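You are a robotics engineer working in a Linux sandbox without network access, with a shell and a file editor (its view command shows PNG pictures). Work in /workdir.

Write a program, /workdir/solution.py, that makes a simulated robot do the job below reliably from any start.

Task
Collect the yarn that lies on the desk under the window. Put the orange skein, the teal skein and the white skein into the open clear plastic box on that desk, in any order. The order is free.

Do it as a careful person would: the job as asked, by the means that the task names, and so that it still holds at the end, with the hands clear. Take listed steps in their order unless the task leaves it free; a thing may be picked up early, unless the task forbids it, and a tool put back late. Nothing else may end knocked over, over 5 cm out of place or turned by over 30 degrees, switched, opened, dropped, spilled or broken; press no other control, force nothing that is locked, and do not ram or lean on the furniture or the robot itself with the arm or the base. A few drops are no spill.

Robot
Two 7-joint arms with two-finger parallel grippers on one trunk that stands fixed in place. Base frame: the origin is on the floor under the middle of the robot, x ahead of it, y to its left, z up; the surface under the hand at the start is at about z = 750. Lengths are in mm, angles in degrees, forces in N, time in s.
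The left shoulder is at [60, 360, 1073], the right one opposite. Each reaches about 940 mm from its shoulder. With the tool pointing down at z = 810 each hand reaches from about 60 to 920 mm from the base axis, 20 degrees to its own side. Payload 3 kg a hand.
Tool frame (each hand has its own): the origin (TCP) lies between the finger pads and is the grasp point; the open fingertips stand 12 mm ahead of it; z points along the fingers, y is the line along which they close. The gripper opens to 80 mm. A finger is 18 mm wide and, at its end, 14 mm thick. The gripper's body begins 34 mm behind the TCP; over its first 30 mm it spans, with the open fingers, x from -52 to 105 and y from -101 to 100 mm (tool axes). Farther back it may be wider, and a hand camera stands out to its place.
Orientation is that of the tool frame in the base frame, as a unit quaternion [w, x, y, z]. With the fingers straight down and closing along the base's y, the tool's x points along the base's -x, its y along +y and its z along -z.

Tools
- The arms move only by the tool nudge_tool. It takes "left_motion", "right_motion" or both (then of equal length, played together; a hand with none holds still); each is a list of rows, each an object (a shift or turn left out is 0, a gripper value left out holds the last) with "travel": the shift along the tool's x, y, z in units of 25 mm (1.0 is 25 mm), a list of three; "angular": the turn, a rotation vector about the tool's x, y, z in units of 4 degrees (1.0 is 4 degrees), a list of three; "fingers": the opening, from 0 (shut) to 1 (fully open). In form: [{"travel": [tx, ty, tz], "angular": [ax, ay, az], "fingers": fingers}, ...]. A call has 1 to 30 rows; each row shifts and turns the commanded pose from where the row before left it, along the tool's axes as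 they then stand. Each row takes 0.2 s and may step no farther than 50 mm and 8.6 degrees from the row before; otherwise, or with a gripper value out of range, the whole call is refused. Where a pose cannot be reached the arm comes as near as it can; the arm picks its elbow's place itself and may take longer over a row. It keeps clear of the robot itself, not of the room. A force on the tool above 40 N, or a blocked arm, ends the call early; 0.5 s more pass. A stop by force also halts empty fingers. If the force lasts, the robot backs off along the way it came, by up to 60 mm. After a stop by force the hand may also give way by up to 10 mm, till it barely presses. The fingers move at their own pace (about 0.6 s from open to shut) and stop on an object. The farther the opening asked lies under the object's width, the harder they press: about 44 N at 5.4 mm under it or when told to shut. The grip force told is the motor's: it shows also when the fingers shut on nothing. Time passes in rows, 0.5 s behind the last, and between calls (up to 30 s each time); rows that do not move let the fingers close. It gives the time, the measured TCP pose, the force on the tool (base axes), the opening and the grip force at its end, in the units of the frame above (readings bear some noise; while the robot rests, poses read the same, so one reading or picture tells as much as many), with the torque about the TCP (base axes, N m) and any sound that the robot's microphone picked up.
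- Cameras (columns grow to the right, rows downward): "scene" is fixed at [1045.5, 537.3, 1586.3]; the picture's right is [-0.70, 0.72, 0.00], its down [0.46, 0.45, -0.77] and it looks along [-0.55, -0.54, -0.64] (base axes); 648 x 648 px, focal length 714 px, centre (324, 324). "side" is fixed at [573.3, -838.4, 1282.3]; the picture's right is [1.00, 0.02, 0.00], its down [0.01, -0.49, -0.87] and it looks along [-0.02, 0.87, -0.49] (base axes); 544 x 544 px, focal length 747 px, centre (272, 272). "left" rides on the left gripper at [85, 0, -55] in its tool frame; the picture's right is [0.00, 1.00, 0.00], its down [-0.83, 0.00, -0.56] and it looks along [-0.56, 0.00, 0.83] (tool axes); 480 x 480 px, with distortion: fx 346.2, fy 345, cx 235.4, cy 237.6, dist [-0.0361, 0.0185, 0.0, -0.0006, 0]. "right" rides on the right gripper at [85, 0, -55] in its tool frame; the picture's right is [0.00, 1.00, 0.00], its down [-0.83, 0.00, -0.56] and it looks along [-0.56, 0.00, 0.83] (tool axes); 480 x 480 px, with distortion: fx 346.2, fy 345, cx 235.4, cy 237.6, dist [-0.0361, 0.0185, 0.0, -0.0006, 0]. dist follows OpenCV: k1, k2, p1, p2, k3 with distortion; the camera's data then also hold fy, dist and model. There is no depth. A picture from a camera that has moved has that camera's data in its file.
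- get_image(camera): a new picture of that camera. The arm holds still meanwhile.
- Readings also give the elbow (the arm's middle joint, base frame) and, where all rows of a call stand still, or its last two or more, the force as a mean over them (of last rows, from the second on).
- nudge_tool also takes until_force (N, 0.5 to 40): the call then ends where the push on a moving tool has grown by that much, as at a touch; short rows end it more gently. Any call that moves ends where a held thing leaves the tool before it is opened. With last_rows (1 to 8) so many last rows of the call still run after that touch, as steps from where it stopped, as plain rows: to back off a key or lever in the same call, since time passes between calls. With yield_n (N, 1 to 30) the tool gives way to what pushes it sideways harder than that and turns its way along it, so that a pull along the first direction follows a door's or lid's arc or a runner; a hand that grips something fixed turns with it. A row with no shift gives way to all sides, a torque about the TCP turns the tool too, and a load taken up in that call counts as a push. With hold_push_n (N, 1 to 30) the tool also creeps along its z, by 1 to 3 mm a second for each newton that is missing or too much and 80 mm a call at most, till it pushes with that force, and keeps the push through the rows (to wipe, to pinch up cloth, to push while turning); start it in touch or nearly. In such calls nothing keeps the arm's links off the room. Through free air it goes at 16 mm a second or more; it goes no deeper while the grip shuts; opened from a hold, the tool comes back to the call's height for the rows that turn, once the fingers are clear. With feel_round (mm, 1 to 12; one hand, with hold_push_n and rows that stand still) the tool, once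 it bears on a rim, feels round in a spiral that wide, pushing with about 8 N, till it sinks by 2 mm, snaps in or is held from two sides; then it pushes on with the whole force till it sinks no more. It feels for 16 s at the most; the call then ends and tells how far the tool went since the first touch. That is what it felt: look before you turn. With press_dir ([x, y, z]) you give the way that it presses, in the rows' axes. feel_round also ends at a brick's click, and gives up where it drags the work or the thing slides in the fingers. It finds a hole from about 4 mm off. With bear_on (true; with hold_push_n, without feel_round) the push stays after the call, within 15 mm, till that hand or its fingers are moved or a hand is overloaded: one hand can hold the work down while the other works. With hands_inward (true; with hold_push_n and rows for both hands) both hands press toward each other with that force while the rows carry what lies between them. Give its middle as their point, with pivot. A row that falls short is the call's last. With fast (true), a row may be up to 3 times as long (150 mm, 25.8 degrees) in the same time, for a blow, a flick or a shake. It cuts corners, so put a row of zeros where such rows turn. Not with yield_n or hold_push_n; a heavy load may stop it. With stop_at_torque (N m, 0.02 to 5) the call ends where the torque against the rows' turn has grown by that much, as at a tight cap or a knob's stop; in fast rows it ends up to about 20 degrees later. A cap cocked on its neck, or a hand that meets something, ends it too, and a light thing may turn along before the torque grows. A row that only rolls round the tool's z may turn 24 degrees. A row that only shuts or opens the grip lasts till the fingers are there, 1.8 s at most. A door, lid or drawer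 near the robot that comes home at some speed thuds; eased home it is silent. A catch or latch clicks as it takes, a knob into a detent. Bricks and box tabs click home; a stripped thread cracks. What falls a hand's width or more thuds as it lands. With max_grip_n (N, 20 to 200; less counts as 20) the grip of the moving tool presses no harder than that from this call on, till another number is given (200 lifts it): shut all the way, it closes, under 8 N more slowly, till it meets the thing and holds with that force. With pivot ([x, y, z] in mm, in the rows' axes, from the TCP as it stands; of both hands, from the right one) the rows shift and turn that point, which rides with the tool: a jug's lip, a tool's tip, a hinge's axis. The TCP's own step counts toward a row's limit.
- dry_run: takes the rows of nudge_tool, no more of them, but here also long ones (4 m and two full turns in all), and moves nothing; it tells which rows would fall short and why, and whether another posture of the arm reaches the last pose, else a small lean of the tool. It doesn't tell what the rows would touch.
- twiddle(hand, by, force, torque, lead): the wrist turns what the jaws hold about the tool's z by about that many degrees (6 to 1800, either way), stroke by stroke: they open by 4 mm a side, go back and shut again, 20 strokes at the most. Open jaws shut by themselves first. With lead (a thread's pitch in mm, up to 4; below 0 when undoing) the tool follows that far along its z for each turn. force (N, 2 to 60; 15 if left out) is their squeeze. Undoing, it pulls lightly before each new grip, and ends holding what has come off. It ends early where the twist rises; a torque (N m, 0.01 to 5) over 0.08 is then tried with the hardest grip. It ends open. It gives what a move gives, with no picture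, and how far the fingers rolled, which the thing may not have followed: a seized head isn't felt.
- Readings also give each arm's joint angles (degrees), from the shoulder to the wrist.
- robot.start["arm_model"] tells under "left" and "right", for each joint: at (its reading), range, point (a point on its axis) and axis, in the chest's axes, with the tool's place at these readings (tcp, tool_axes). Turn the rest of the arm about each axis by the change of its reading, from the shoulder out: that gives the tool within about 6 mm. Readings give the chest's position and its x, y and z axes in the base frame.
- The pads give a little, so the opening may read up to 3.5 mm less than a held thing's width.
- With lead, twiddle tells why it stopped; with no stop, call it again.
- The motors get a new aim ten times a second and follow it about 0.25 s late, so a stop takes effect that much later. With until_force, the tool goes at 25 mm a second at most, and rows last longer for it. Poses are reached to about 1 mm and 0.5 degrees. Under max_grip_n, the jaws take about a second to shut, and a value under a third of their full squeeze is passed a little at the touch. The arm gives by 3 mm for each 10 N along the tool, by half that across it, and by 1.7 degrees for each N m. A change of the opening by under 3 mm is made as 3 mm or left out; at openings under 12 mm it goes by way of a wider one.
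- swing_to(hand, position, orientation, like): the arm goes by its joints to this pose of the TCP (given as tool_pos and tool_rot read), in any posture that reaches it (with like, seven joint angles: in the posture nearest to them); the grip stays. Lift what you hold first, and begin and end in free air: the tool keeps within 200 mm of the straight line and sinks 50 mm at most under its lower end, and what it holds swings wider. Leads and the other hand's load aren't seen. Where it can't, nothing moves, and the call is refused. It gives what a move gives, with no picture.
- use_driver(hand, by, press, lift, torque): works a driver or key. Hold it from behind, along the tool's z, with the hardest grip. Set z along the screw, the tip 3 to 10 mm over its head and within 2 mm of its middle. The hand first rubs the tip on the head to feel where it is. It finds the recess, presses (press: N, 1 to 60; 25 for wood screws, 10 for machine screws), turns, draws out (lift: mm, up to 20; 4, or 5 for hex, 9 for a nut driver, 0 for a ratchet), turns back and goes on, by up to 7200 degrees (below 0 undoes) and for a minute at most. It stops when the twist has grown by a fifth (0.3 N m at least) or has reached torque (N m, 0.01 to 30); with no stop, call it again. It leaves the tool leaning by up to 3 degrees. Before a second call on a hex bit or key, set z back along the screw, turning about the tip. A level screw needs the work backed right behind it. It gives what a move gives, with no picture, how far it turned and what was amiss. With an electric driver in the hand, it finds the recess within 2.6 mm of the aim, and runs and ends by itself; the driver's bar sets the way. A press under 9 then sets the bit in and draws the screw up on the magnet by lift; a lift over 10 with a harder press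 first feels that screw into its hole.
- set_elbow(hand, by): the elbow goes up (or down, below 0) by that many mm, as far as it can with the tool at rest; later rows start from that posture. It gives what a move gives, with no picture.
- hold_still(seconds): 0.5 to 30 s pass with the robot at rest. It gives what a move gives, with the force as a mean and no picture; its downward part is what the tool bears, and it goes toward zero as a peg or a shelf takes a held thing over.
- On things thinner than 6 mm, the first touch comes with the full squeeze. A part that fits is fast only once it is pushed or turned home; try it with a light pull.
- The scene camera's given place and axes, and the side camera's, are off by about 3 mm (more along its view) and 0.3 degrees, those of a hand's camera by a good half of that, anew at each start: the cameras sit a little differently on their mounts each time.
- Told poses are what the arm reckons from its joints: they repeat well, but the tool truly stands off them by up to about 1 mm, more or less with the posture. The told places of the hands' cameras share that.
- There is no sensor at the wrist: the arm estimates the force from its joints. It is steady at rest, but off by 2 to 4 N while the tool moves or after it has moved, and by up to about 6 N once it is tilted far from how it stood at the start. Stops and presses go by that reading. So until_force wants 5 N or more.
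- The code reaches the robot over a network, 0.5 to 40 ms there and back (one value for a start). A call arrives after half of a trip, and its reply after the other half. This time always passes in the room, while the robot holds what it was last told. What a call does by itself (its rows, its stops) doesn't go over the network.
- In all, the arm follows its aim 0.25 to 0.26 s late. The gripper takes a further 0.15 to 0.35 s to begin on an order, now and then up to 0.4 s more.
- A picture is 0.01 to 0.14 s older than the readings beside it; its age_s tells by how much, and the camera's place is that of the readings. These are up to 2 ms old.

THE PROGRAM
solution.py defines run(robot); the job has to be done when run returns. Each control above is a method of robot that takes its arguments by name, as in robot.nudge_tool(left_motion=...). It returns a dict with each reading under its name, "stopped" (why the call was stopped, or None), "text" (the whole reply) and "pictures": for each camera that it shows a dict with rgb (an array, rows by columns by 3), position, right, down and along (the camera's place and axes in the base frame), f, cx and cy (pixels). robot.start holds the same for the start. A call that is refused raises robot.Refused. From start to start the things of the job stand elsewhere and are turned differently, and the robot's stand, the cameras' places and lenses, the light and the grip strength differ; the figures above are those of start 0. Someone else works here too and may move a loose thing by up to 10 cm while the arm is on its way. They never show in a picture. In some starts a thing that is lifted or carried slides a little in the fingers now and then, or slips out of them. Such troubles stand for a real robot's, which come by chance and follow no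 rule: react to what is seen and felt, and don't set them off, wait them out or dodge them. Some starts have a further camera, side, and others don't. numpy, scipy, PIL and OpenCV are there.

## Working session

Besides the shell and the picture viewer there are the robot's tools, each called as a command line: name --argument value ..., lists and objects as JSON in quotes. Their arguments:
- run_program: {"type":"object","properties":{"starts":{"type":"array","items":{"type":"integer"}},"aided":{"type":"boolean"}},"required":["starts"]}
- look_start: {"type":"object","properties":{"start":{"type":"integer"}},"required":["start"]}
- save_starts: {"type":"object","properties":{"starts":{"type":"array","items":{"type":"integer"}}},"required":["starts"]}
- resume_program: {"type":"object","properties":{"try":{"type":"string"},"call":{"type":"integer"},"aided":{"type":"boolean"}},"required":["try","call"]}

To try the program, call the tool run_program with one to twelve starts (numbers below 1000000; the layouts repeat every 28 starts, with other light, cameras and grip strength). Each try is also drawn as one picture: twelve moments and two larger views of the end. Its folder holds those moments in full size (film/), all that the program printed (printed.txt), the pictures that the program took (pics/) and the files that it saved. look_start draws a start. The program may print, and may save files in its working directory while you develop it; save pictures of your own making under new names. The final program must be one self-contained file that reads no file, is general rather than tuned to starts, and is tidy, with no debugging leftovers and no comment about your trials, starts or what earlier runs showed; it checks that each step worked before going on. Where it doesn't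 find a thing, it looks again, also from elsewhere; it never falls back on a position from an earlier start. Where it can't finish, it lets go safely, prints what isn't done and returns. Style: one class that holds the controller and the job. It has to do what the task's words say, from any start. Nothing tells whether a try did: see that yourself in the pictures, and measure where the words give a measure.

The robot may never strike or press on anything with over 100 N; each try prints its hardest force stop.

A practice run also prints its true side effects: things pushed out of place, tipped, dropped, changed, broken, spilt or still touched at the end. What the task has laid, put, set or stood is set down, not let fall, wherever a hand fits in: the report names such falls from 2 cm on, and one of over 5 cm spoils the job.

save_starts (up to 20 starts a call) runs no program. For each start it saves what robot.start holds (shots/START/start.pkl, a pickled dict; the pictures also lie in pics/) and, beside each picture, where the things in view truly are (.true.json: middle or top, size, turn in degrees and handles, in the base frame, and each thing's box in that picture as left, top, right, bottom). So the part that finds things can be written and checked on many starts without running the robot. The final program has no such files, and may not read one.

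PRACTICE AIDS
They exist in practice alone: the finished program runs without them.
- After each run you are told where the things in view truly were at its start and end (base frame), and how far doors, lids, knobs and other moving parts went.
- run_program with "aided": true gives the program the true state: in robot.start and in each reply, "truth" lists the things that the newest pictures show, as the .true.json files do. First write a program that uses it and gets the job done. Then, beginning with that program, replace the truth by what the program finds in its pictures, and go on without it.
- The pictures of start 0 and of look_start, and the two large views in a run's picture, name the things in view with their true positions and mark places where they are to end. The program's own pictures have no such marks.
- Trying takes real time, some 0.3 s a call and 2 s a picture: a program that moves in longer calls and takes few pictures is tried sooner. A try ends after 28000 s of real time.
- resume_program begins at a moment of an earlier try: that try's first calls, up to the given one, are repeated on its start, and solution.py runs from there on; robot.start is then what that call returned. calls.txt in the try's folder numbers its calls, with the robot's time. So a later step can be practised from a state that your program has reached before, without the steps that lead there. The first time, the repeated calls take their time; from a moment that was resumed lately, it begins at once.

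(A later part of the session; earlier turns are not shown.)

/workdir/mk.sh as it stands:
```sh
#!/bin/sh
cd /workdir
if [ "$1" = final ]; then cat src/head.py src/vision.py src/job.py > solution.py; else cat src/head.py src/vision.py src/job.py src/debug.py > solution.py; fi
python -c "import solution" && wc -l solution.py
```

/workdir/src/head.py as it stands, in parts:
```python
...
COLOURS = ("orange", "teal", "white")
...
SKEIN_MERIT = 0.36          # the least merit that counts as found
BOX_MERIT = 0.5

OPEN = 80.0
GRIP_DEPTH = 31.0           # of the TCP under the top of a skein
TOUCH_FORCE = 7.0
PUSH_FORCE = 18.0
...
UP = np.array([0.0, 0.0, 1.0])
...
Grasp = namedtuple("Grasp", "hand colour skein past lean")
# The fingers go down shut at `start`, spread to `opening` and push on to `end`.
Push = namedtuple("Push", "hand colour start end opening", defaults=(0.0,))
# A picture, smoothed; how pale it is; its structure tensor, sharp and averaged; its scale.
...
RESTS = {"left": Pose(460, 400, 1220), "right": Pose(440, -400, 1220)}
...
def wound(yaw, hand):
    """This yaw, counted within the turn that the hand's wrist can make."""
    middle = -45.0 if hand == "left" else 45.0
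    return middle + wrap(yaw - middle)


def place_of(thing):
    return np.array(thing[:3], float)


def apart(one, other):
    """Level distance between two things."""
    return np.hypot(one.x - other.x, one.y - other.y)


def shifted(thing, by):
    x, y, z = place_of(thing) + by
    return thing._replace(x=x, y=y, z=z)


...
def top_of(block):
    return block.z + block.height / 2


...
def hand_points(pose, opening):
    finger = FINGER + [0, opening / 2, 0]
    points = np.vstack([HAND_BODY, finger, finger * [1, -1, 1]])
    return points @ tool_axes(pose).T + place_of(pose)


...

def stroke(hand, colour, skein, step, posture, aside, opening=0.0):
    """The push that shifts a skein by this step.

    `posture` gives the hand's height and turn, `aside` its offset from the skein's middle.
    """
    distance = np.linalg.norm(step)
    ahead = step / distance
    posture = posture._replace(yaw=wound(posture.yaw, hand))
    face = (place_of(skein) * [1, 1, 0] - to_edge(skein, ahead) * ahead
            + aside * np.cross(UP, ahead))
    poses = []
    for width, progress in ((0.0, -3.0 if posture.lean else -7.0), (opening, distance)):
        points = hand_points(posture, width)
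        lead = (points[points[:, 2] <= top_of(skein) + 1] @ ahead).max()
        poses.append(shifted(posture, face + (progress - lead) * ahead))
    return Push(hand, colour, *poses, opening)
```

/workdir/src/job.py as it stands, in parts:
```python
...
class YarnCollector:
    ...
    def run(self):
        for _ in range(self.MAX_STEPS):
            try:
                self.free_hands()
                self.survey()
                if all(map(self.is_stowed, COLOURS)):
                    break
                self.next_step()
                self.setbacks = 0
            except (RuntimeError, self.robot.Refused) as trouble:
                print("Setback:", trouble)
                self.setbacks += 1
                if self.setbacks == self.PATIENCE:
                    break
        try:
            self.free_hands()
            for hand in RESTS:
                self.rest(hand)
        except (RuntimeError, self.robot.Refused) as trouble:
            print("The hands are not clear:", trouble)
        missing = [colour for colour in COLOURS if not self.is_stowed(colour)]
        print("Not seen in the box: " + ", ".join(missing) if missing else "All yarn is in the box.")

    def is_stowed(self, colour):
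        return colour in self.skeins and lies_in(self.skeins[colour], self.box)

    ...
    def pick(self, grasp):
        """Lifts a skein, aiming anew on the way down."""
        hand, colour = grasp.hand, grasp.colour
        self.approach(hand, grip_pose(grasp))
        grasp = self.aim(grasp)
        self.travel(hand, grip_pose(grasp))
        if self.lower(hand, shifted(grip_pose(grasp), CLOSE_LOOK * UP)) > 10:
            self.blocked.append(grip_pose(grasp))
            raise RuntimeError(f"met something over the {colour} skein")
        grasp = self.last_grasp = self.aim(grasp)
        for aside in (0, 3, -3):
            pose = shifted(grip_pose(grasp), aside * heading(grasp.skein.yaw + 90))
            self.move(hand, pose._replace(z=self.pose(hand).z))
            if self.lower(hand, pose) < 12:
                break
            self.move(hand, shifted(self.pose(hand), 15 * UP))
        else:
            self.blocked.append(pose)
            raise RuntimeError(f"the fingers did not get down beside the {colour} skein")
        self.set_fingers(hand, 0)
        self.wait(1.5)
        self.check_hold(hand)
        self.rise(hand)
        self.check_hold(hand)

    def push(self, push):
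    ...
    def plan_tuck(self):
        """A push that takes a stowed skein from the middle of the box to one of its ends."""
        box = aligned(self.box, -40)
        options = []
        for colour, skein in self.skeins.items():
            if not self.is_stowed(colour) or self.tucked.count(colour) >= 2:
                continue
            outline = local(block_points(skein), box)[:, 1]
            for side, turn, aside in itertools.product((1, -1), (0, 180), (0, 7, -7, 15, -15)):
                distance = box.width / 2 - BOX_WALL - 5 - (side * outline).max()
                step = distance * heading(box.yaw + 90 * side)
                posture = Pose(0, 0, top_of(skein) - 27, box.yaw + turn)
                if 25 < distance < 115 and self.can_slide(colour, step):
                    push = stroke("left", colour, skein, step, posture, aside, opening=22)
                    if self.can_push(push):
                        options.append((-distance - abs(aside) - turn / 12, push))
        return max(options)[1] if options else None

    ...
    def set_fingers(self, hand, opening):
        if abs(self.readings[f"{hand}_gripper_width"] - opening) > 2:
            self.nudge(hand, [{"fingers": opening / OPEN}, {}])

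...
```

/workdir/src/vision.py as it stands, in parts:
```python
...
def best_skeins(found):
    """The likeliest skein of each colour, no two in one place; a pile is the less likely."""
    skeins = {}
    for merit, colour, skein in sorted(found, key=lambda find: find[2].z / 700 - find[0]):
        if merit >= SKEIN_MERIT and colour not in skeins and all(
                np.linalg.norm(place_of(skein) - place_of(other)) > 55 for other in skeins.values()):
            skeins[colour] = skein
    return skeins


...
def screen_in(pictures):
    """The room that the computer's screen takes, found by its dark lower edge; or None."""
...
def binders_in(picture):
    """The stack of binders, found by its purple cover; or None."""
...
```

```bash
cd /workdir && sed -n 330,800p src/job.py; cat src/debug.py
```

```text
    def pushes(self, colour, way, distance):
        """The ways to push a skein: upright, or with leaning fingers hooked in under the rim."""
        skein = self.skeins[colour]
        upright = Pose(0, 0, top_of(skein) - 22, way)
        hooked = Pose(0, 0, top_of(skein) + 6, way, HOOK_LEAN)
        postures = ((upright, MARGIN, RIM_LIP), (upright._replace(yaw=way + 180), MARGIN, RIM_LIP),
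                    (hooked, 1, 0))
        for (posture, margin, lip), hand, aside in itertools.product(postures, RESTS, (0, 15, -15)):
            push = stroke(hand, colour, skein, distance * heading(way), posture, aside)
            if self.can_push(push, margin, lip):
                yield push

    def drags(self, colour, way, distance, by_ends=False):
        """The ways to drag a skein by its top. It follows the fingertips about half of the way."""
        skein, ahead = self.skeins[colour], heading(way)
        for part, share, lean, turn, hand in itertools.product(
                ends_of(skein) if by_ends else [skein], (1, 0.5, 0, -0.5), (0, HOOK_LEAN),
                (0, 90, 180, 270), RESTS):
            posture = Pose(0, 0, 0, wound(way + turn, hand), lean)
            points = hand_points(posture, 0)
            tip = points[points[:, 2] < points[:, 2].min() + 1].mean(axis=0)
            span = to_edge(part, ahead) - 12
            start = shifted(posture, place_of(part) + part.height / 2 * UP - share * span * ahead - tip)
            length = min(1.5 * (1 + share) * span, 2 * distance, 100)
            drag = Push(hand, colour, start, shifted(start, length * ahead))
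            if self.can_push(drag):
                yield drag

    def can_slide(self, colour, step):
        """Whether a skein has a free way. What it nearly touches already is no obstacle."""
        outline, others = block_points(self.skeins[colour]), all_but(self.skeins, colour)
        rooms = [self.room(outline + part * step, others, lip=0) for part in (0, 0.33, 0.67, 1)]
        return min(rooms[1:]) >= min(rooms[0] - 1, 0)

    def can_push(self, push, margin=MARGIN, lip=RIM_LIP):
        if self.is_blocked(push.start) or not (self.in_reach(push.hand, push.start, TRAVEL_Z)
                                               and self.in_reach(push.hand, push.end)):
            return False
        hands = [hand_points(pose, push.opening) for pose in between(push.start, push.end, 4)]
        return all(self.room(points, all_but(self.skeins, push.colour), 4, lip) >= margin
                   for points in [hand_points(push.start, 0)] + hands)

    # ---- the arms

    def pose(self, hand):
        axes = self.axes(hand)
        return Pose(*self.readings[f"{hand}_tool_pos"],
                    wound(np.degrees(np.arctan2(-axes[0, 1], axes[1, 1])), hand),
                    np.degrees(np.arcsin(axes[2, 0])))

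    def axes(self, hand):
        return Rotation.from_quat(np.roll(self.readings[f"{hand}_tool_rot"], -1)).as_matrix()

    def holds(self, hand):
        return (10 < self.readings[f"{hand}_gripper_width"] < OPEN - 4
                and self.readings[f"{hand}_gripper_force"] > 4)

    def check_hold(self, hand):
        if not self.holds(hand):
            raise RuntimeError(f"the {hand} hand holds no skein")

    def wait(self, seconds):
        self.readings = self.robot.hold_still(seconds=seconds)

    def nudge(self, hand, rows, **options):
        self.readings = self.robot.nudge_tool(**{f"{hand}_motion": rows}, **options)
        return self.readings["stopped"]

    def set_fingers(self, hand, opening):
        if abs(self.readings[f"{hand}_gripper_width"] - opening) > 2:
            self.nudge(hand, [{"fingers": opening / OPEN}, {}])

    def rows_to(self, hand, goal, step):
        """Rows for a straight move in steps of this length at most."""
        last, axes = self.pose(hand), self.axes(hand)
        length = np.linalg.norm(place_of(goal) - place_of(last))
        turn = np.hypot(goal.yaw - last.yaw, goal.lean - last.lean)
        rows = []
        for pose in between(last, goal, int(max(length / step, turn / 7)) + 1):
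            swing = Rotation.from_matrix(axes.T @ tool_axes(pose)).as_rotvec(degrees=True)
            rows.append({"travel": ((place_of(pose) - place_of(last)) @ axes / 25).tolist(),
                         "angular": (swing / 4).tolist()})
            last, axes = pose, tool_axes(pose)
        return rows

    def move(self, hand, goal, until_force=None):
        """Moves straight to a pose. With a force it goes slowly, and tells if that ended it."""
        options = {"until_force": until_force} if until_force else {}
        held = self.holds(hand)
        for _ in range(4):
            rows = self.rows_to(hand, goal, 3.5 if until_force else 28)
            stopped = None
            while rows and not stopped:
                stopped, rows = self.nudge(hand, rows[:30], **options), rows[30:]
            if stopped and "left the tool" in stopped:
                self.wait(1.5)
                if held and not self.holds(hand):
                    raise RuntimeError(f"the skein slipped from the {hand} hand")
            elif stopped and until_force:
                return True
            elif stopped:
                raise RuntimeError(f"the {hand} arm was stopped: {stopped}")
            if np.allclose(self.pose(hand), goal, atol=2, rtol=0):
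                return False
        raise RuntimeError(f"the {hand} hand falls short of its aim")

    def lower(self, hand, goal):
        """Goes down till a touch that a second try confirms. Gives the height left to go."""
        for _ in range(4):
            height = self.pose(hand).z
            if not self.move(hand, goal, TOUCH_FORCE):
                break
            if self.pose(hand).z > height - 4 or self.pose(hand).z < goal.z + 15:
                break
        return self.pose(hand).z - goal.z

    def aloft(self, hand, pose):
        """This pose at a safe height, drawn toward the shoulder if the arm is too short."""
        pose = pose._replace(z=max(pose.z, CARRY_Z if self.holds(hand) else TRAVEL_Z))
        inward = (self.shoulders[hand] - place_of(pose)) * [1, 1, 0]
        return shifted(pose, max(self.overreach(hand, pose), 0) * inward / np.linalg.norm(inward))

    def rise(self, hand):
        pose = self.pose(hand)
        for goal in (pose._replace(z=RIM_Z), self.aloft(hand, pose)):
            if self.pose(hand).z < goal.z - 5:
                self.move(hand, goal)

    def travel(self, hand, goal):
        """Goes to the goal or to a safe height over it, drawing back to pass the screen."""
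        self.rise(hand)
        start, goal = self.pose(hand), self.aloft(hand, goal)
        legs = []
        for limit in np.arange(max(start.x, goal.x), 450, -40):
            legs = [pose._replace(x=min(pose.x, limit)) for pose in (start, goal)]
            if all(clearance(hand_points(pose, OPEN), self.fixtures.values()) > 20
                   for pose in between(*legs, 12)):
                break
        for pose in legs + [goal]:
            if not np.allclose(self.pose(hand), pose, atol=2, rtol=0):
                self.move(hand, pose)

    def rest(self, hand):
        self.travel(hand, RESTS[hand])

    def approach(self, hand, goal):
        """Goes to a place over the goal, once the other hand is out of the way."""
        self.rest("right" if hand == "left" else "left")
        self.travel(hand, goal)


def run(robot):
    YarnCollector(robot).run()


# ---- development harness
import pickle, time as _time
class Logged:
    def __init__(s,robot):
        s.r=robot; s.start=robot.start; s.Refused=robot.Refused; s.n=0; s.log=open('log.txt','w'); s.pics=[]; s.lastT=None; s.job=None
    def truth(s,t):
        t=t.get('truth'); return t['things'] if isinstance(t,dict) else t
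    def note(s,txt): s.log.write(txt+'\n'); s.log.flush()
    def __getattr__(s,name):
        def call(**k):
            import sys
            f=sys._getframe(1); chain=[]
            while f and f.f_code.co_name!='run':
                if f.f_code.co_name not in ('nudge','<listcomp>','next_step','g'): chain.append(f.f_code.co_name)
                f=f.f_back
            t=getattr(s.r,name)(**k); s.n+=1
            tr=s.truth(t)
            if name=='nudge_tool':
                h='left' if 'left_motion' in k else 'right'
                s.note(f"{s.n} t={t['time']} {'/'.join(chain[::-1])} {h} {np.round(t[h+'_tool_pos']).astype(int).tolist()} F={np.round(t[h+'_wrist_force']).astype(int).tolist()} w={t[h+'_gripper_width']}/{t[h+'_gripper_force']} {(t['stopped'] or '')[:110]}")
            if tr:
                T=sorted((a['name'][5:8],[int(v) for v in a['centre']],int(a['yaw']),a['tilt']) for a in tr if a['name'].startswith('yarn'))
                if T!=s.lastT: s.note(f"      T {T}")
                s.lastT=T
            if name=='get_image':
                p=t['pictures'][k['camera']]
                s.note(f"{s.n} pic {k['camera']} {'/'.join(chain[::-1])} cpu={_time.process_time():.1f}")
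                if tr:
                    p['truth']=tr
                    s.pics.append(dict(n=s.n,cam=k['camera'],chain=chain[::-1],truth=tr))
                    pickle.dump(s.pics,open('truth.pkl','wb'))
            return t
        return call
def _fmt(v):
    if isinstance(v,dict): return '{'+', '.join(f'{k}:{_fmt(x)}' for k,x in v.items())+'}'
    if isinstance(v,Block): return f'B({v.x:.1f},{v.y:.1f},{v.z:.0f},{v.yaw:.1f})'
    if isinstance(v,(tuple,list)): return '('+','.join(_fmt(x) for x in v)+')'
    if isinstance(v,(float,np.floating)): return f'{v:.1f}'
    return str(v)
def run(robot):
    L=Logged(robot)
    def spy(name):
        f=getattr(YarnCollector,name)
        def g(self,*a,**k):
            if name in ('shift','push','drag'): L.note(f'>> {name} {_fmt(a)}')
            r=f(self,*a,**k)
            if name=='survey': L.note(f'>> survey box {_fmt(self.box)} {_fmt(self.skeins)} fix {_fmt(self.fixtures)}')
            elif name=='aim': L.note(f'>> {name} {_fmt(r)}')
            return r
        setattr(YarnCollector,name,g)
    for n in ('shift','push','drag','survey','aim'): spy(n)
    G=globals()
    def spyf(name):
        f=G[name]
        def g(*a):
            r=f(*a)
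            if name=='best_skeins': L.note('   cand '+' '.join(f'{m:.2f}{c[0]}({s.x:.0f},{s.y:.0f},{s.z:.0f})' for m,c,s in sorted(a[0],reverse=True)[:9]))
            else: L.note(f'   box {r[0]:.2f} {_fmt(r[1])}')
            return r
        G[name]=g
    spyf('best_skeins'); spyf('box_in')
    J=YarnCollector(L); J.run()
    if 'EXTRA' in globals(): EXTRA(J)
```

```bash
cd /workdir && ./mk.sh final && awk 'length>100 {print FILENAME": "FNR": "length": "$0}' src/head.py src/vision.py src/job.py; python -m pyflakes solution.py 2>&1 | head; ls runs | tail -5; cat mock.py | head -80
```

```text
997 solution.py
src/vision.py: 33: 101:     return np.stack(np.meshgrid(np.arange(380.0, 1000.0, spacing), np.arange(-760.0, 760.0, spacing),
src/vision.py: 68: 102:     edges = np.dstack([(a * b).sum(axis=2) for a, b in ((right, right), (right, down), (down, down))])
src/vision.py: 146: 101:     for step, rise, reach in ((4.0, 0, 3), (2.0, 3.0, 2), (1.0, 2.0, 1), (0.5, 1.0, 1), (0.3, 0, 2)):
src/vision.py: 187: 101:                 np.linalg.norm(place_of(skein) - place_of(other)) > 55 for other in skeins.values()):
src/job.py: 12: 101:         self.shoulders = {hand: np.add(start["chest position"], start["arm_model"][hand]["point"][0])
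src/job.py: 48: 101:         print("Not seen in the box: " + ", ".join(missing) if missing else "All yarn is in the box.")
src/job.py: 155: 101:         for name, fixture in (("screen", screen_in(pictures)), ("binders", binders_in(pictures[0]))):
src/job.py: 188: 103:         if merit >= BOX_MERIT and all(apart(box, known) > 20 for known in [self.box] + self.sightings):
src/job.py: 242: 102:             grasp = Grasp(hand, colour, skein._replace(yaw=wound(skein.yaw + turn, hand)), past, lean)
src/job.py: 353: 104:             start = shifted(posture, place_of(part) + part.height / 2 * UP - share * span * ahead - tip)
python3.13: No module named pyflakes
021_start30
021_start33
022_start39
022_start46
023_start46
"""kinematic mock to exercise the planner offline"""
import sys,copy,pickle,json,glob,time,io,contextlib,numpy as np
from scipy.spatial.transform import Rotation as Rot
from geo import load
def build():
    ns={}; exec(''.join(open('src/'+f).read() for f in ('head.py','vision.py','job.py')),ns)
    Y=ns['YarnCollector']; Block=ns['Block']
    def survey(self):
        m=self.robot; self.box=m.blk(m.bx); self.fixtures=m.fix
        self.skeins={c:m.blk(t) for c,t in zip(ns['COLOURS'],m.sk)}
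        if self.front_x is None: self.front_x=min([self.box.x-55]+[k.x for k in self.skeins.values()])
    def drag(self,d):
        t=self.robot.sk[ns['COLOURS'].index(d.colour)]; v=ns['place_of'](d.end)-ns['place_of'](d.start); t['centre']=(t['centre']+0.5*v).tolist(); self.robot.ev.append(f"DRAG({d.hand[0]},{d.start.lean:.0f},{np.linalg.norm(v):.0f})")
    Y.drag=drag; Y.survey=survey; Y.aim=lambda s,g:g; Y.check_box=lambda s:None; ns['camera_offset']=lambda p:0
    return ns
class Mock:
    class Refused(Exception): pass
    def __init__(s,n,ns,jit=None):
        d,sk,bx=load(n); s.ns=ns; s.start=d; s.st=dict(d); s.sk=copy.deepcopy(sk); s.bx=bx; s.held={}; s.calls=0
        s.mon=[t for f in glob.glob(f'shots/{n}/pics/*.true.json') for t in json.load(open(f))['things'] if t['name']=='webcam shutter'][:1]
        s.ev=[]; ps=[d['pictures']['right'],d['pictures']['left']]
        s.fix={k:v for k,v in (('screen',ns['screen_in'](ps)),('binders',ns['binders_in'](ps[0]))) if v}
    def blk(s,t): return s.ns['Block'](*t['centre'],t['yaw'],*t['size'])
    def hold_still(s,seconds): return s.st
    def get_image(s,camera): return {'pictures':{camera:{'truth':copy.deepcopy(s.sk+[s.bx]+s.mon)}}}
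    def nudge_tool(s,**k):
        h='left' if 'left_motion' in k else 'right'; st=s.st=dict(s.st); st['stopped']=None; s.calls+=1
        p=np.array(st[h+'_tool_pos'],float); R=Rot.from_quat(np.roll(st[h+'_tool_rot'],-1)).as_matrix()
        assert 1<=len(k[h+'_motion'])<=30
        for r in k[h+'_motion']:
            d=R@np.array(r.get('travel',[0,0,0]))*25; a=np.array(r.get('angular',[0,0,0]))*4
            assert np.linalg.norm(d)<=50 and np.linalg.norm(a)<=8.6
            R2=R@Rot.from_rotvec(a,degrees=True).as_matrix(); t=s.held.get(h)
            if t:
                c=p+d+R2@R.T@(np.array(t['centre'])-p)
                floor=791 if s.ns['lies_in'](s.blk(t)._replace(z=800),s.blk(s.bx)) else 787
                for o in s.sk:
                    if o is not t and s.ns['clearance'](s.ns['block_points'](s.blk(t)._replace(z=787)),[s.blk(o)])<0: floor=max(floor,o['centre'][2]+75)
                if c[2]<floor-1 and d[2]<-1: st['stopped']='touch'; t['centre'][2]=floor; break
                t['centre']=c.tolist(); Q=R2@R.T; t['yaw']+=np.degrees(np.arctan2(Q[1,0],Q[0,0]))
            elif st[h+"_gripper_width"]<30 and p[2]<840 and abs(d[2])<.5 and 'until_force' in k:
                o=min(s.sk,key=lambda o:s.ns['clearance'](p[None],[s.blk(o)])); 
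                if np.linalg.norm(d[:2])>1: o['centre']=(np.array(o['centre'])+d*[1,1,0]*.99).tolist()
            p=p+d; R=R2
            if 'fingers' in r:
                w=r['fingers']*80; st[h+'_gripper_force']=0
                if 5<w<30:
                    o=min(s.sk,key=lambda o:s.ns['clearance'](p[None],[s.blk(o)])); u=R[:,1]; o['centre']=(np.array(o['centre'])+u*np.sign(u@(o['centre']-p))*(w/2-3)).tolist()
                if w>70 and t: del s.held[h]
                for o in s.sk:
                    if w<1 and np.linalg.norm(o['centre']-p)<48: s.held[h]=o; w=42; st[h+'_gripper_force']=25
                st[h+'_gripper_width']=w
        st[h+'_tool_pos']=p.tolist(); st[h+'_tool_rot']=np.roll(Rot.from_matrix(R).as_quat(),1).tolist()
        return st
def one(n,seed=None):
    ns=build(); m=Mock(n,ns); Y=ns['YarnCollector']; ev=m.ev; Y.PATIENCE=1
    if seed is not None:
        rng=np.random.default_rng(seed); fix=list(m.fix.values())
        while 1:
            t=m.sk[rng.integers(3)]; a=rng.uniform(0,360); b=ns['shifted'](m.blk(t),rng.uniform(50,100)*ns['heading'](a))
            if 570<b.x<830 and ns['clearance'](ns['block_points'](b),[m.blk(o) for o in m.sk+[m.bx] if o is not t]+fix)>8: t['centre']=list(b[:3]); break
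    for name in ('shift','push'):
        def spy(f,name):
            def g(self,*a):
                g=a[0]; ev.append(f"{g.hand[0].upper()}{g.colour[0]}{'/p%d'%g.past if g.past else ''}{'/l%d'%g.lean if g.lean else ''}{'/flip' if abs(g.skein.yaw)>100 else ''}" if name=='shift' else ('.' if g.opening else f"PUSH({g.hand[0]},lean{g.start.lean:.0f},{ns['apart'](g.start,g.end):.0f})"))
                return f(self,*a)
            return g
        setattr(Y,name,spy(getattr(Y,name),name))
    lay=[(int(t['centre'][0]),int(t['centre'][1]),int(t['yaw'])) for t in m.sk+[m.bx]]
    t0=time.time(); o=io.StringIO()
    with contextlib.redirect_stdout(o): Y(m).run()
    ok='All' in o.getvalue()
    return ok,f"{n} {seed} {' '.join(ev)} {time.time()-t0:.0f}s {'' if ok else 'FAIL '+str(lay)} {'STACK' if max(t['centre'][2] for t in m.sk)>830 else ''}"
if __name__=='__main__':
    from multiprocessing import Pool
    jobs=[(n,None) for n in range(28)] if len(sys.argv)<2 else [(n%28,n) for n in range(int(sys.argv[1]),int(sys.argv[2]))]
    for ok,txt in Pool(2).starmap(one,jobs):
        if len(sys.argv)<2 or not ok or 'STACK' in txt or 'DRAG' in txt: print(txt)
```

```bash
cd /workdir && python - <<'EOF'
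def sub(path, old, new):
    s=open(path).read(); assert s.count(old)==1,(path,old,s.count(old)); open(path,'w').write(s.replace(old,new))
V,J,H='src/vision.py','src/job.py','src/head.py'
sub(V,'''    return np.stack(np.meshgrid(np.arange(380.0, 1000.0, spacing), np.arange(-760.0, 760.0, spacing),
                                [z], indexing="ij"), -1)[:, :, 0]
''','''    xs, ys = np.arange(380.0, 1000.0, spacing), np.arange(-760.0, 760.0, spacing)
    return np.stack(np.meshgrid(xs, ys, [z], indexing="ij"), -1)[:, :, 0]
''')
sub(V,'''    edges = np.dstack([(a * b).sum(axis=2) for a, b in ((right, right), (right, down), (down, down))])
''','''    edges = np.stack([right * right, right * down, down * down], -1).sum(axis=2)
''')
sub(V,'''    for step, rise, reach in ((4.0, 0, 3), (2.0, 3.0, 2), (1.0, 2.0, 1), (0.5, 1.0, 1), (0.3, 0, 2)):
''','''    for step, rise, reach in ((4, 0, 3), (2, 3, 2), (1, 2, 1), (0.5, 1, 1), (0.3, 0, 2)):
''')
sub(V,'''        if merit >= SKEIN_MERIT and colour not in skeins and all(
                np.linalg.norm(place_of(skein) - place_of(other)) > 55 for other in skeins.values()):
            skeins[colour] = skein
''','''        gaps = [np.linalg.norm(place_of(skein) - place_of(other)) for other in skeins.values()]
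        if merit >= SKEIN_MERIT and colour not in skeins and all(gap > 55 for gap in gaps):
            skeins[colour] = skein
''')
sub(J,'''        self.shoulders = {hand: np.add(start["chest position"], start["arm_model"][hand]["point"][0])
                          for hand in RESTS}
''','''        chest = np.array(start["chest position"])
        self.shoulders = {hand: chest + start["arm_model"][hand]["point"][0] for hand in RESTS}
''')
sub(J,'''        missing = [colour for colour in COLOURS if not self.is_stowed(colour)]
        print("Not seen in the box: " + ", ".join(missing) if missing else "All yarn is in the box.")
''','''        missing = ", ".join(colour for colour in COLOURS if not self.is_stowed(colour))
        print(f"Not seen in the box: {missing}." if missing else "All yarn is in the box.")
''')
sub(J,'''        for name, fixture in (("screen", screen_in(pictures)), ("binders", binders_in(pictures[0]))):
            if fixture:
                self.fixtures[name] = fixture
''','''        fixtures = {"screen": screen_in(pictures), "binders": binders_in(pictures[0])}
        self.fixtures.update({name: block for name, block in fixtures.items() if block})
''')
sub(J,'''        if merit >= BOX_MERIT and all(apart(box, known) > 20 for known in [self.box] + self.sightings):
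''','''        known = [self.box] + self.sightings
        if merit >= BOX_MERIT and all(apart(box, other) > 20 for other in known):
''')
sub(J,'''            grasp = Grasp(hand, colour, skein._replace(yaw=wound(skein.yaw + turn, hand)), past, lean)
''','''            turned = skein._replace(yaw=wound(skein.yaw + turn, hand))
            grasp = Grasp(hand, colour, turned, past, lean)
''')
sub(J,'''            start = shifted(posture, place_of(part) + part.height / 2 * UP - share * span * ahead - tip)
''','''            contact = place_of(part) + part.height / 2 * UP - share * span * ahead
            start = shifted(posture, contact - tip)
''')
sub(J,'top_of(skein) - 27,','top_of(skein) - TUCK_DEPTH,')
sub(J,'top_of(skein) - 22,','top_of(skein) - PUSH_DEPTH,')
sub(H,'''OPEN = 80.0
GRIP_DEPTH = 31.0           # of the TCP under the top of a skein
''','''OPEN, SHUT = 80.0, 0.0
GRIP_DEPTH = 31.0           # of the TCP under the top of a skein, to take it
PUSH_DEPTH = 22.0           # to push it over the desk
TUCK_DEPTH = 27.0           # to push it along in the box
''')
s=open(J).read().replace('self.set_fingers(hand, 0)','self.set_fingers(hand, SHUT)').replace('hand_points(posture, 0)','hand_points(posture, SHUT)').replace('hand_points(push.start, 0)','hand_points(push.start, SHUT)'); open(J,'w').write(s)
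sub(H,'for width, progress in ((0.0, -3.0','for width, progress in ((SHUT, -3.0')
sub(H,'aside, opening=0.0):','aside, opening=SHUT):')
sub(H,'"hand colour start end opening", defaults=(0.0,))','"hand colour start end opening")')
sub(J,'shifted(start, length * ahead))','shifted(start, length * ahead), SHUT)')
EOF
./mk.sh final && awk 'length>100 {print FILENAME": "FNR": "length": "$0}' solution.py; export OMP_NUM_THREADS=1; time python mock.py
```

```text
1001 solution.py
0 None Lt/flip . Rw Lw . Ro/p40/flip Lo 4s  
1 None Lo . Lt . Lw/p40/flip 1s  
2 None Lt . Ro/p40 Lo . PUSH(l,lean35,33) Lw 2s  
3 None Rt Lt . Ro/p-15 Lo . PUSH(l,lean35,33) Lw/p-15 3s  
4 None Lw/p40/flip . Lt/p40/flip . Ro/p20 Lo 2s  
5 None Lt/p-15 . Ro Lo . PUSH(l,lean35,33) Lw 2s  
6 None Lw . Lt . Ro Lo 3s  
7 None Lw . Lt . Ro Lo 3s  
8 None Lw . Lt . Lo 1s  
9 None Lt/p-15 . Lw/p40 . Ro Lo 2s  
10 None Lw . Lt . Ro Lo 3s  
11 None Lt . Ro Lo . PUSH(l,lean35,33) Lw 2s  
12 None Lt . PUSH(r,lean0,37) Lo/p20/flip . PUSH(l,lean35,73) Lw 3s  
13 None Lw/p-15 . Lt/p40/flip . Ro/p40/flip Lo 2s  
14 None Lt . Lw . Ro/p40/flip Lo 2s  
15 None Lw/p-15 . Rt/p40 Lt . Ro Lo 5s  
16 None Lw . Rt Lt . Ro Lo 4s  
17 None Lt . Lw/p40/flip . Ro Lo 2s  
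18 None Lt . Ro Lo . PUSH(l,lean35,33) Lw 2s  
19 None Lt . Ro/p40 Lo . PUSH(l,lean35,33) Lw 2s  
20 None Lw . PUSH(r,lean35,33) Rt Lt . PUSH(r,lean35,53) Ro Lo 7s  
21 None Lw . Lt . Ro Lo 3s  
22 None Lt . Lw/p-15 . Ro Lo 3s  
23 None Lw . Lt . Lo/p40/flip 1s  
24 None Lt . Lw/p40/flip . PUSH(r,lean0,37) Lo/p-15 3s  
25 None Lw . Rt Lt . PUSH(r,lean35,53) Ro Lo 6s  
26 None Lw/p-15 . Lt . Lo/p40/flip 1s  
27 None Lw/p40 . Lt/p40/flip . Ro Lo 2s  
real	0m40.883s
user	1m14.223s
sys	0m0.946s
```

```bash
cd /workdir && ./mk.sh && cat lg.py
```

```text
1066 solution.py
"""compact log: only the steps with a grip on a skein, with the pose of the moving skein relative to the TCP"""
import sys,re,ast,numpy as np
for d in sys.argv[1:]:
    print('==',d); last=None; T0=None; out=[]
    for l in open(d+'/log.txt'):
        l=l.rstrip()
        if l.startswith('>> shift'): 
            m=re.match(r'>> shift \(\((\w+),(\w+),B\((.*?)\),(-?\d+),(-?\d+)\),B\((.*?)\)',l); out.append(f"\n{m[1][0].upper()}{m[2][0]} p{m[4]} l{m[5]}:")
        elif l.startswith('>> drag'): out.append('\n'+l[3:])
        elif l.startswith('>> push'): out.append('\npush'+(' tuck' if l.endswith('22))') else ''))
        elif l.startswith('      T'):
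            T=ast.literal_eval(l.strip()[2:])
            if T0:
                new=[t for t in T if t not in T0]; old=[t for t in T0 if t not in T]
                for t in new:
                    if t[0]=='box': out.append(f' BOX{t[1:]}')
                    elif last and last[2]>3 and 8<last[1]<76: out.append(f" [{last[3]} z{last[0][2]} dz{t[1][2]-last[0][2]} r{np.hypot(t[1][0]-last[0][0],t[1][1]-last[0][1]):.0f} t{t[3]} w{last[1]:.0f}/{last[2]:.0f}]")
                    elif old and min(np.linalg.norm(np.subtract(t[1],o[1])) for o in old)>12: out.append(f" <{last and last[3]} {t[1]} y{t[2]} t{t[3]}>")
            T0=T
        else:
            m=re.match(r'\d+ t=\S+ (\S+) \w+ (\[.*?\]) F=\[.*?\] w=(\S+)/(\S+) ?(.*)',l)
            if m:
                last=(ast.literal_eval(m[2]),float(m[3]),float(m[4]),[w for w in m[1].split('/') if w not in('move','shift')][-1][:4])
                if 'left the tool' in m[5]: out.append(f' LEFT@{last[0]}')
    out2=[]; prev=None
    for o in out:
        m=re.match(r' \[\w+ z\d+ dz(-?\d+) r\d+ t(\d+)',o)
        if m:
            v=int(m[1]),int(m[2])
            if prev and abs(v[0]-prev[0])<4 and abs(v[1]-prev[1])<4: continue
            prev=v
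        elif o.startswith('\n'): prev=None
        out2.append(o)
    out=out2
    print(''.join(out).replace(', ',','))
```

run_program --starts '[113,119,120,125,127,128,131,132]'

```text
start 113: the program ran to its end; ended at 1297 s after 708 calls; force stops 1, the hardest at 40 N; side effects: yarn skein was dropped, not set down; yarn skein was let fall 6 cm into its place; picture: runs/024_start113/film.png
truly, at the start (base frame, mm): yarn skein middle [591.0, -209.0, 787.0], turned 177.0 degrees; yarn box middle [642.0, 297.0, 830.0], turned 168.0 degrees; yarn skein middle [708.0, 43.0, 787.0], turned 31.0 degrees; yarn skein middle [632.0, -107.0, 787.0], turned 170.0 degrees; sale computer power button middle [875.0, -139.0, 839.0], slid to -0.0 (shut 0.0, open 2.0)
truly, at the end (base frame, mm): yarn skein middle [657.0, 305.0, 866.0], turned 80.0 degrees; yarn box middle [632.0, 305.0, 830.0], turned 169.0 degrees; yarn skein middle [642.0, 301.0, 791.0], turned -101.0 degrees; yarn skein middle [568.0, 320.0, 791.0], turned 81.0 degrees
truly, parts that move: sale computer power button slides from 0 (shut) to 2 (open) mm: -0 at the start, -0 to -0 on the way, -0 at the end; calculator plus key slides from 0 (shut) to 2 (open) mm: -0 at the start, -0 to -0 on the way, -0 at the end; calculator minus key slides from 0 (shut) to 2 (open) mm: -0 at the start, -0 to -0 on the way, -0 at the end; calculator times key slides from 0 (shut) to 2 (open) mm: -0 at the start, -0 to -0 on the way, -0 at the end; calculator slash key slides from 0 (shut) to 2 (open) mm: -0 at the start, -0 to -0 on the way, -0 at the end; calculator equals key slides from 0 (shut) to 2 (open) mm: -0 at the start, -0 to -0 on the way, -0 at the end; calculator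 three key slides from 0 (shut) to 2 (open) mm: -0 at the start, -0 to -0 on the way, -0 at the end; calculator six key slides from 0 (shut) to 2 (open) mm: -0 at the start, -0 to -0 on the way, -0 at the end
Setback: the fingers did not get down behind the orange skein
Setback: the box is not where it was
Setback: the teal skein met something on the way down
Setback: a skein is not to be seen
Setback: a skein is not to be seen
Setback: a skein is not to be seen
Setback: a skein is not to be seen
Setback: a skein is not to be seen
Setback: the box is not to be seen
Setback: the box is not to be seen
Setback: a skein is not to be seen
Setback: a skein is not to be seen
Setback: a skein is not to be seen
Setback: a skein is not to be seen
Setback: a skein is not to be seen
Not seen in the box: orange.

start 119: the program ran to its end; ended at 441 s after 208 calls; force stops 0; side effects: none; picture: runs/024_start119/film.png
truly, at the start (base frame, mm): yarn skein middle [679.0, -200.0, 787.0], turned 159.0 degrees; yarn box middle [670.0, 340.0, 830.0], turned 0.0 degrees; yarn skein middle [711.0, 61.0, 787.0], turned -1.0 degrees; yarn skein middle [671.0, -40.0, 787.0], turned 177.0 degrees; webcam shutter middle [913.0, 127.0, 1173.0], slid to 0.0 (shut 0.0, open 22.0); calculator plus key middle [842.0, 318.0, 764.0], slid to -0.0 (shut 0.0, open 2.0)
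truly, at the end (base frame, mm): yarn skein middle [684.0, 352.0, 791.0], turned -180.0 degrees; yarn box middle [670.0, 341.0, 830.0], turned 0.0 degrees; yarn skein middle [685.0, 450.0, 791.0], turned 0.0 degrees; yarn skein middle [637.0, 254.0, 791.0], turned 163.0 degrees
truly, parts that move: webcam shutter slides from 0 (shut) to 22 (open) mm: 0 at the start, 0 to 0 on the way, 0 at the end; calculator plus key slides from 0 (shut) to 2 (open) mm: -0 at the start, -0 to -0 on the way, -0 at the end; sale computer power button slides from 0 (shut) to 2 (open) mm: -0 at the start, -0 to -0 on the way, -0 at the end; calculator minus key slides from 0 (shut) to 2 (open) mm: -0 at the start, -0 to -0 on the way, -0 at the end; calculator times key slides from 0 (shut) to 2 (open) mm: -0 at the start, -0 to -0 on the way, -0 at the end; calculator slash key slides from 0 (shut) to 2 (open) mm: -0 at the start, -0 to -0 on the way, -0 at the end; calculator equals key slides from 0 (shut) to 2 (open) mm: -0 at the start, -0 to -0 on the way, -0 at the end; calculator three key slides from 0 (shut) to 2 (open) mm: -0 at the start, -0 to -0 on the way, -0 at the end
Setback: the white skein is not where it was
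All yarn is in the box.

start 120: the program ran to its end; ended at 334 s after 159 calls; force stops 0; side effects: none; picture: runs/024_start120/film.png
truly, at the start (base frame, mm): yarn skein middle [661.0, -160.0, 787.0], turned -172.0 degrees; yarn box middle [670.0, 340.0, 830.0], turned 0.0 degrees; yarn skein middle [602.0, 55.0, 787.0], turned -4.0 degrees; yarn skein middle [635.0, -47.0, 787.0], turned 8.0 degrees; memo pad middle [762.0, -427.0, 818.0], turned -95.0 degrees; tablet case middle [761.0, -429.0, 810.0], turned -97.0 degrees
truly, at the end (base frame, mm): yarn skein middle [689.0, 236.0, 791.0], turned 180.0 degrees; yarn box middle [670.0, 340.0, 830.0], turned 0.0 degrees; yarn skein middle [687.0, 449.0, 791.0], turned 0.0 degrees; yarn skein middle [686.0, 347.0, 791.0], turned 0.0 degrees
truly, parts that move: webcam shutter slides from 0 (shut) to 22 (open) mm: 0 at the start, 0 to 0 on the way, 0 at the end; sale computer power button slides from 0 (shut) to 2 (open) mm: -0 at the start, -0 to -0 on the way, -0 at the end; calculator plus key slides from 0 (shut) to 2 (open) mm: -0 at the start, -0 to -0 on the way, -0 at the end; calculator minus key slides from 0 (shut) to 2 (open) mm: -0 at the start, -0 to -0 on the way, -0 at the end; calculator times key slides from 0 (shut) to 2 (open) mm: -0 at the start, -0 to -0 on the way, -0 at the end; calculator equals key slides from 0 (shut) to 2 (open) mm: -0 at the start, -0 to -0 on the way, -0 at the end; calculator slash key slides from 0 (shut) to 2 (open) mm: -0 at the start, -0 to -0 on the way, -0 at the end; calculator three key slides from 0 (shut) to 2 (open) mm: -0 at the start, -0 to -0 on the way, -0 at the end
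All yarn is in the box.

start 125: the program ran to its end; ended at 406 s after 194 calls; force stops 0; side effects: none; picture: runs/024_start125/film.png
truly, at the start (base frame, mm): yarn skein middle [647.0, -263.0, 787.0], turned 164.0 degrees; yarn box middle [670.0, 290.0, 830.0], turned 0.0 degrees; yarn skein middle [599.0, 28.0, 787.0], turned -142.0 degrees; yarn skein middle [717.0, -119.0, 787.0], turned -171.0 degrees; webcam shutter middle [913.0, 78.0, 1173.0], slid to 0.0 (shut 0.0, open 22.0)
truly, at the end (base frame, mm): yarn skein middle [685.0, 293.0, 791.0], turned -180.0 degrees; yarn box middle [670.0, 290.0, 830.0], turned 0.0 degrees; yarn skein middle [700.0, 397.0, 791.0], turned 179.0 degrees; yarn skein middle [662.0, 188.0, 791.0], turned -1.0 degrees
truly, parts that move: webcam shutter slides from 0 (shut) to 22 (open) mm: 0 at the start, 0 to 0 on the way, 0 at the end; sale computer power button slides from 0 (shut) to 2 (open) mm: -0 at the start, -0 to -0 on the way, -0 at the end; calculator plus key slides from 0 (shut) to 2 (open) mm: -0 at the start, -0 to -0 on the way, -0 at the end; calculator minus key slides from 0 (shut) to 2 (open) mm: -0 at the start, -0 to -0 on the way, -0 at the end; calculator times key slides from 0 (shut) to 2 (open) mm: -0 at the start, -0 to -0 on the way, -0 at the end; calculator equals key slides from 0 (shut) to 2 (open) mm: -0 at the start, -0 to -0 on the way, -0 at the end; calculator three key slides from 0 (shut) to 2 (open) mm: -0 at the start, -0 to -0 on the way, -0 at the end; calculator slash key slides from 0 (shut) to 2 (open) mm: -0 at the start, -0 to -0 on the way, -0 at the end
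All yarn is in the box.

start 127: the program ran to its end; ended at 802 s after 409 calls; force stops 0; side effects: none; picture: runs/024_start127/film.png
truly, at the start (base frame, mm): yarn skein middle [714.0, -155.0, 787.0], turned -4.0 degrees; yarn box middle [670.0, 340.0, 830.0], turned 0.0 degrees; yarn skein middle [626.0, 78.0, 787.0], turned -138.0 degrees; yarn skein middle [700.0, -60.0, 787.0], turned 0.0 degrees; webcam shutter middle [913.0, 127.0, 1173.0], slid to 0.0 (shut 0.0, open 22.0); sale computer power button middle [875.0, -89.0, 839.0], slid to -0.0 (shut 0.0, open 2.0)
truly, at the end (base frame, mm): yarn skein middle [687.0, 359.0, 866.0], turned 0.0 degrees; yarn box middle [670.0, 340.0, 830.0], turned 0.0 degrees; yarn skein middle [699.0, 444.0, 791.0], turned 179.0 degrees; yarn skein middle [635.0, 360.0, 791.0], turned 0.0 degrees
truly, parts that move: webcam shutter slides from 0 (shut) to 22 (open) mm: 0 at the start, 0 to 0 on the way, 0 at the end; sale computer power button slides from 0 (shut) to 2 (open) mm: -0 at the start, -0 to -0 on the way, -0 at the end; calculator plus key slides from 0 (shut) to 2 (open) mm: -0 at the start, -0 to -0 on the way, -0 at the end; calculator minus key slides from 0 (shut) to 2 (open) mm: -0 at the start, -0 to -0 on the way, -0 at the end; calculator times key slides from 0 (shut) to 2 (open) mm: -0 at the start, -0 to -0 on the way, -0 at the end; calculator equals key slides from 0 (shut) to 2 (open) mm: -0 at the start, -0 to -0 on the way, -0 at the end; calculator slash key slides from 0 (shut) to 2 (open) mm: -0 at the start, -0 to -0 on the way, -0 at the end; calculator three key slides from 0 (shut) to 2 (open) mm: -0 at the start, -0 to -0 on the way, -0 at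 the end
Setback: the fingers did not get down behind the teal skein
Setback: the skein slipped from the left hand
Setback: a skein is not to be seen
Setback: a skein is not to be seen
Setback: a skein is not to be seen
Setback: a skein is not to be seen
Setback: a skein is not to be seen
All yarn is in the box.

start 128: the program ran to its end; ended at 482 s after 226 calls; force stops 0; side effects: none; picture: runs/024_start128/film.png
truly, at the start (base frame, mm): yarn skein middle [700.0, -250.0, 787.0], turned 0.0 degrees; yarn box middle [635.0, 294.0, 830.0], turned 89.0 degrees; yarn skein middle [593.0, -6.0, 787.0], turned -170.0 degrees; yarn skein middle [722.0, -148.0, 787.0], turned -177.0 degrees; webcam shutter middle [913.0, 78.0, 1173.0], slid to 0.0 (shut 0.0, open 22.0)
truly, at the end (base frame, mm): yarn skein middle [637.0, 279.0, 791.0], turned -91.0 degrees; yarn box middle [635.0, 294.0, 830.0], turned 89.0 degrees; yarn skein middle [741.0, 278.0, 791.0], turned 89.0 degrees; yarn skein middle [533.0, 282.0, 791.0], turned 89.0 degrees
truly, parts that move: webcam shutter slides from 0 (shut) to 22 (open) mm: 0 at the start, 0 to 0 on the way, 0 at the end; sale computer power button slides from 0 (shut) to 2 (open) mm: -0 at the start, -0 to -0 on the way, -0 at the end; calculator plus key slides from 0 (shut) to 2 (open) mm: -0 at the start, -0 to -0 on the way, -0 at the end; calculator minus key slides from 0 (shut) to 2 (open) mm: -0 at the start, -0 to -0 on the way, -0 at the end; calculator times key slides from 0 (shut) to 2 (open) mm: -0 at the start, -0 to -0 on the way, -0 at the end; calculator equals key slides from 0 (shut) to 2 (open) mm: -0 at the start, -0 to -0 on the way, -0 at the end; calculator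 slash key slides from 0 (shut) to 2 (open) mm: -0 at the start, -0 to -0 on the way, -0 at the end; calculator three key slides from 0 (shut) to 2 (open) mm: -0 at the start, -0 to -0 on the way, -0 at the end
All yarn is in the box.

start 131: the program ran to its end; ended at 498 s after 243 calls; force stops 0; side effects: none; picture: runs/024_start131/film.png
truly, at the start (base frame, mm): yarn skein middle [624.0, -265.0, 787.0], turned 8.0 degrees; yarn box middle [647.0, 262.0, 830.0], turned 8.0 degrees; yarn skein middle [637.0, 9.0, 787.0], turned 167.0 degrees; yarn skein middle [700.0, -110.0, 787.0], turned 0.0 degrees; webcam shutter middle [913.0, 77.0, 1173.0], slid to 0.0 (shut 0.0, open 22.0)
truly, at the end (base frame, mm): yarn skein middle [678.0, 161.0, 791.0], turned 8.0 degrees; yarn box middle [647.0, 262.0, 830.0], turned 8.0 degrees; yarn skein middle [651.0, 260.0, 791.0], turned -172.0 degrees; yarn skein middle [657.0, 370.0, 791.0], turned 7.0 degrees
truly, parts that move: webcam shutter slides from 0 (shut) to 22 (open) mm: 0 at the start, 0 to 0 on the way, 0 at the end; sale computer power button slides from 0 (shut) to 2 (open) mm: -0 at the start, -0 to -0 on the way, -0 at the end; calculator plus key slides from 0 (shut) to 2 (open) mm: -0 at the start, -0 to -0 on the way, -0 at the end; calculator minus key slides from 0 (shut) to 2 (open) mm: -0 at the start, -0 to -0 on the way, -0 at the end; calculator times key slides from 0 (shut) to 2 (open) mm: -0 at the start, -0 to -0 on the way, -0 at the end; calculator equals key slides from 0 (shut) to 2 (open) mm: -0 at the start, -0 to -0 on the way, -0 at the end; calculator three key slides from 0 (shut) to 2 (open) mm: -0 at the start, -0 to -0 on the way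, -0 at the end; calculator two key slides from 0 (shut) to 2 (open) mm: -0 at the start, -0 to -0 on the way, -0 at the end
Setback: the skein slipped from the left hand
All yarn is in the box.

start 132: the program ran to its end; ended at 538 s after 255 calls; force stops 0; side effects: none; picture: runs/024_start132/film.png
truly, at the start (base frame, mm): yarn skein middle [700.0, -250.0, 787.0], turned 0.0 degrees; yarn box middle [670.0, 290.0, 830.0], turned 0.0 degrees; yarn skein middle [660.0, -13.0, 787.0], turned 0.0 degrees; yarn skein middle [707.0, -161.0, 787.0], turned 180.0 degrees; memo pad middle [762.0, -477.0, 818.0], turned -95.0 degrees; tablet case middle [761.0, -479.0, 810.0], turned -97.0 degrees; pocket folder middle [761.0, -484.0, 797.0], turned -96.0 degrees; day planner middle [767.0, -478.0, 781.0], turned -99.0 degrees; webcam shutter middle [913.0, 77.0, 1173.0], slid to 0.0 (shut 0.0, open 22.0); pocket folder middle [765.0, -484.0, 768.0], turned -98.0 degrees
truly, at the end (base frame, mm): yarn skein middle [687.0, 185.0, 791.0], turned 0.0 degrees; yarn box middle [670.0, 290.0, 830.0], turned 0.0 degrees; yarn skein middle [687.0, 290.0, 791.0], turned 0.0 degrees; yarn skein middle [646.0, 394.0, 791.0], turned 0.0 degrees
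truly, parts that move: webcam shutter slides from 0 (shut) to 22 (open) mm: 0 at the start, 0 to 0 on the way, 0 at the end; sale computer power button slides from 0 (shut) to 2 (open) mm: -0 at the start, -0 to -0 on the way, -0 at the end; calculator plus key slides from 0 (shut) to 2 (open) mm: -0 at the start, -0 to -0 on the way, -0 at the end; calculator minus key slides from 0 (shut) to 2 (open) mm: -0 at the start, -0 to -0 on the way, -0 at the end; calculator times key slides from 0 (shut) to 2 (open) mm: -0 at the start, -0 to -0 on the way, -0 at the end; calculator slash key slides from 0 (shut) to 2 (open) mm: -0 at the start, -0 to -0 on the way, -0 at the end; calculator equals key slides from 0 (shut) to 2 (open) mm: -0 at the start, -0 to -0 on the way, -0 at the end; calculator three key slides from 0 (shut) to 2 (open) mm: -0 at the start, -0 to -0 on the way, -0 at the end
Setback: the orange skein is not where it was
All yarn is in the box.
```

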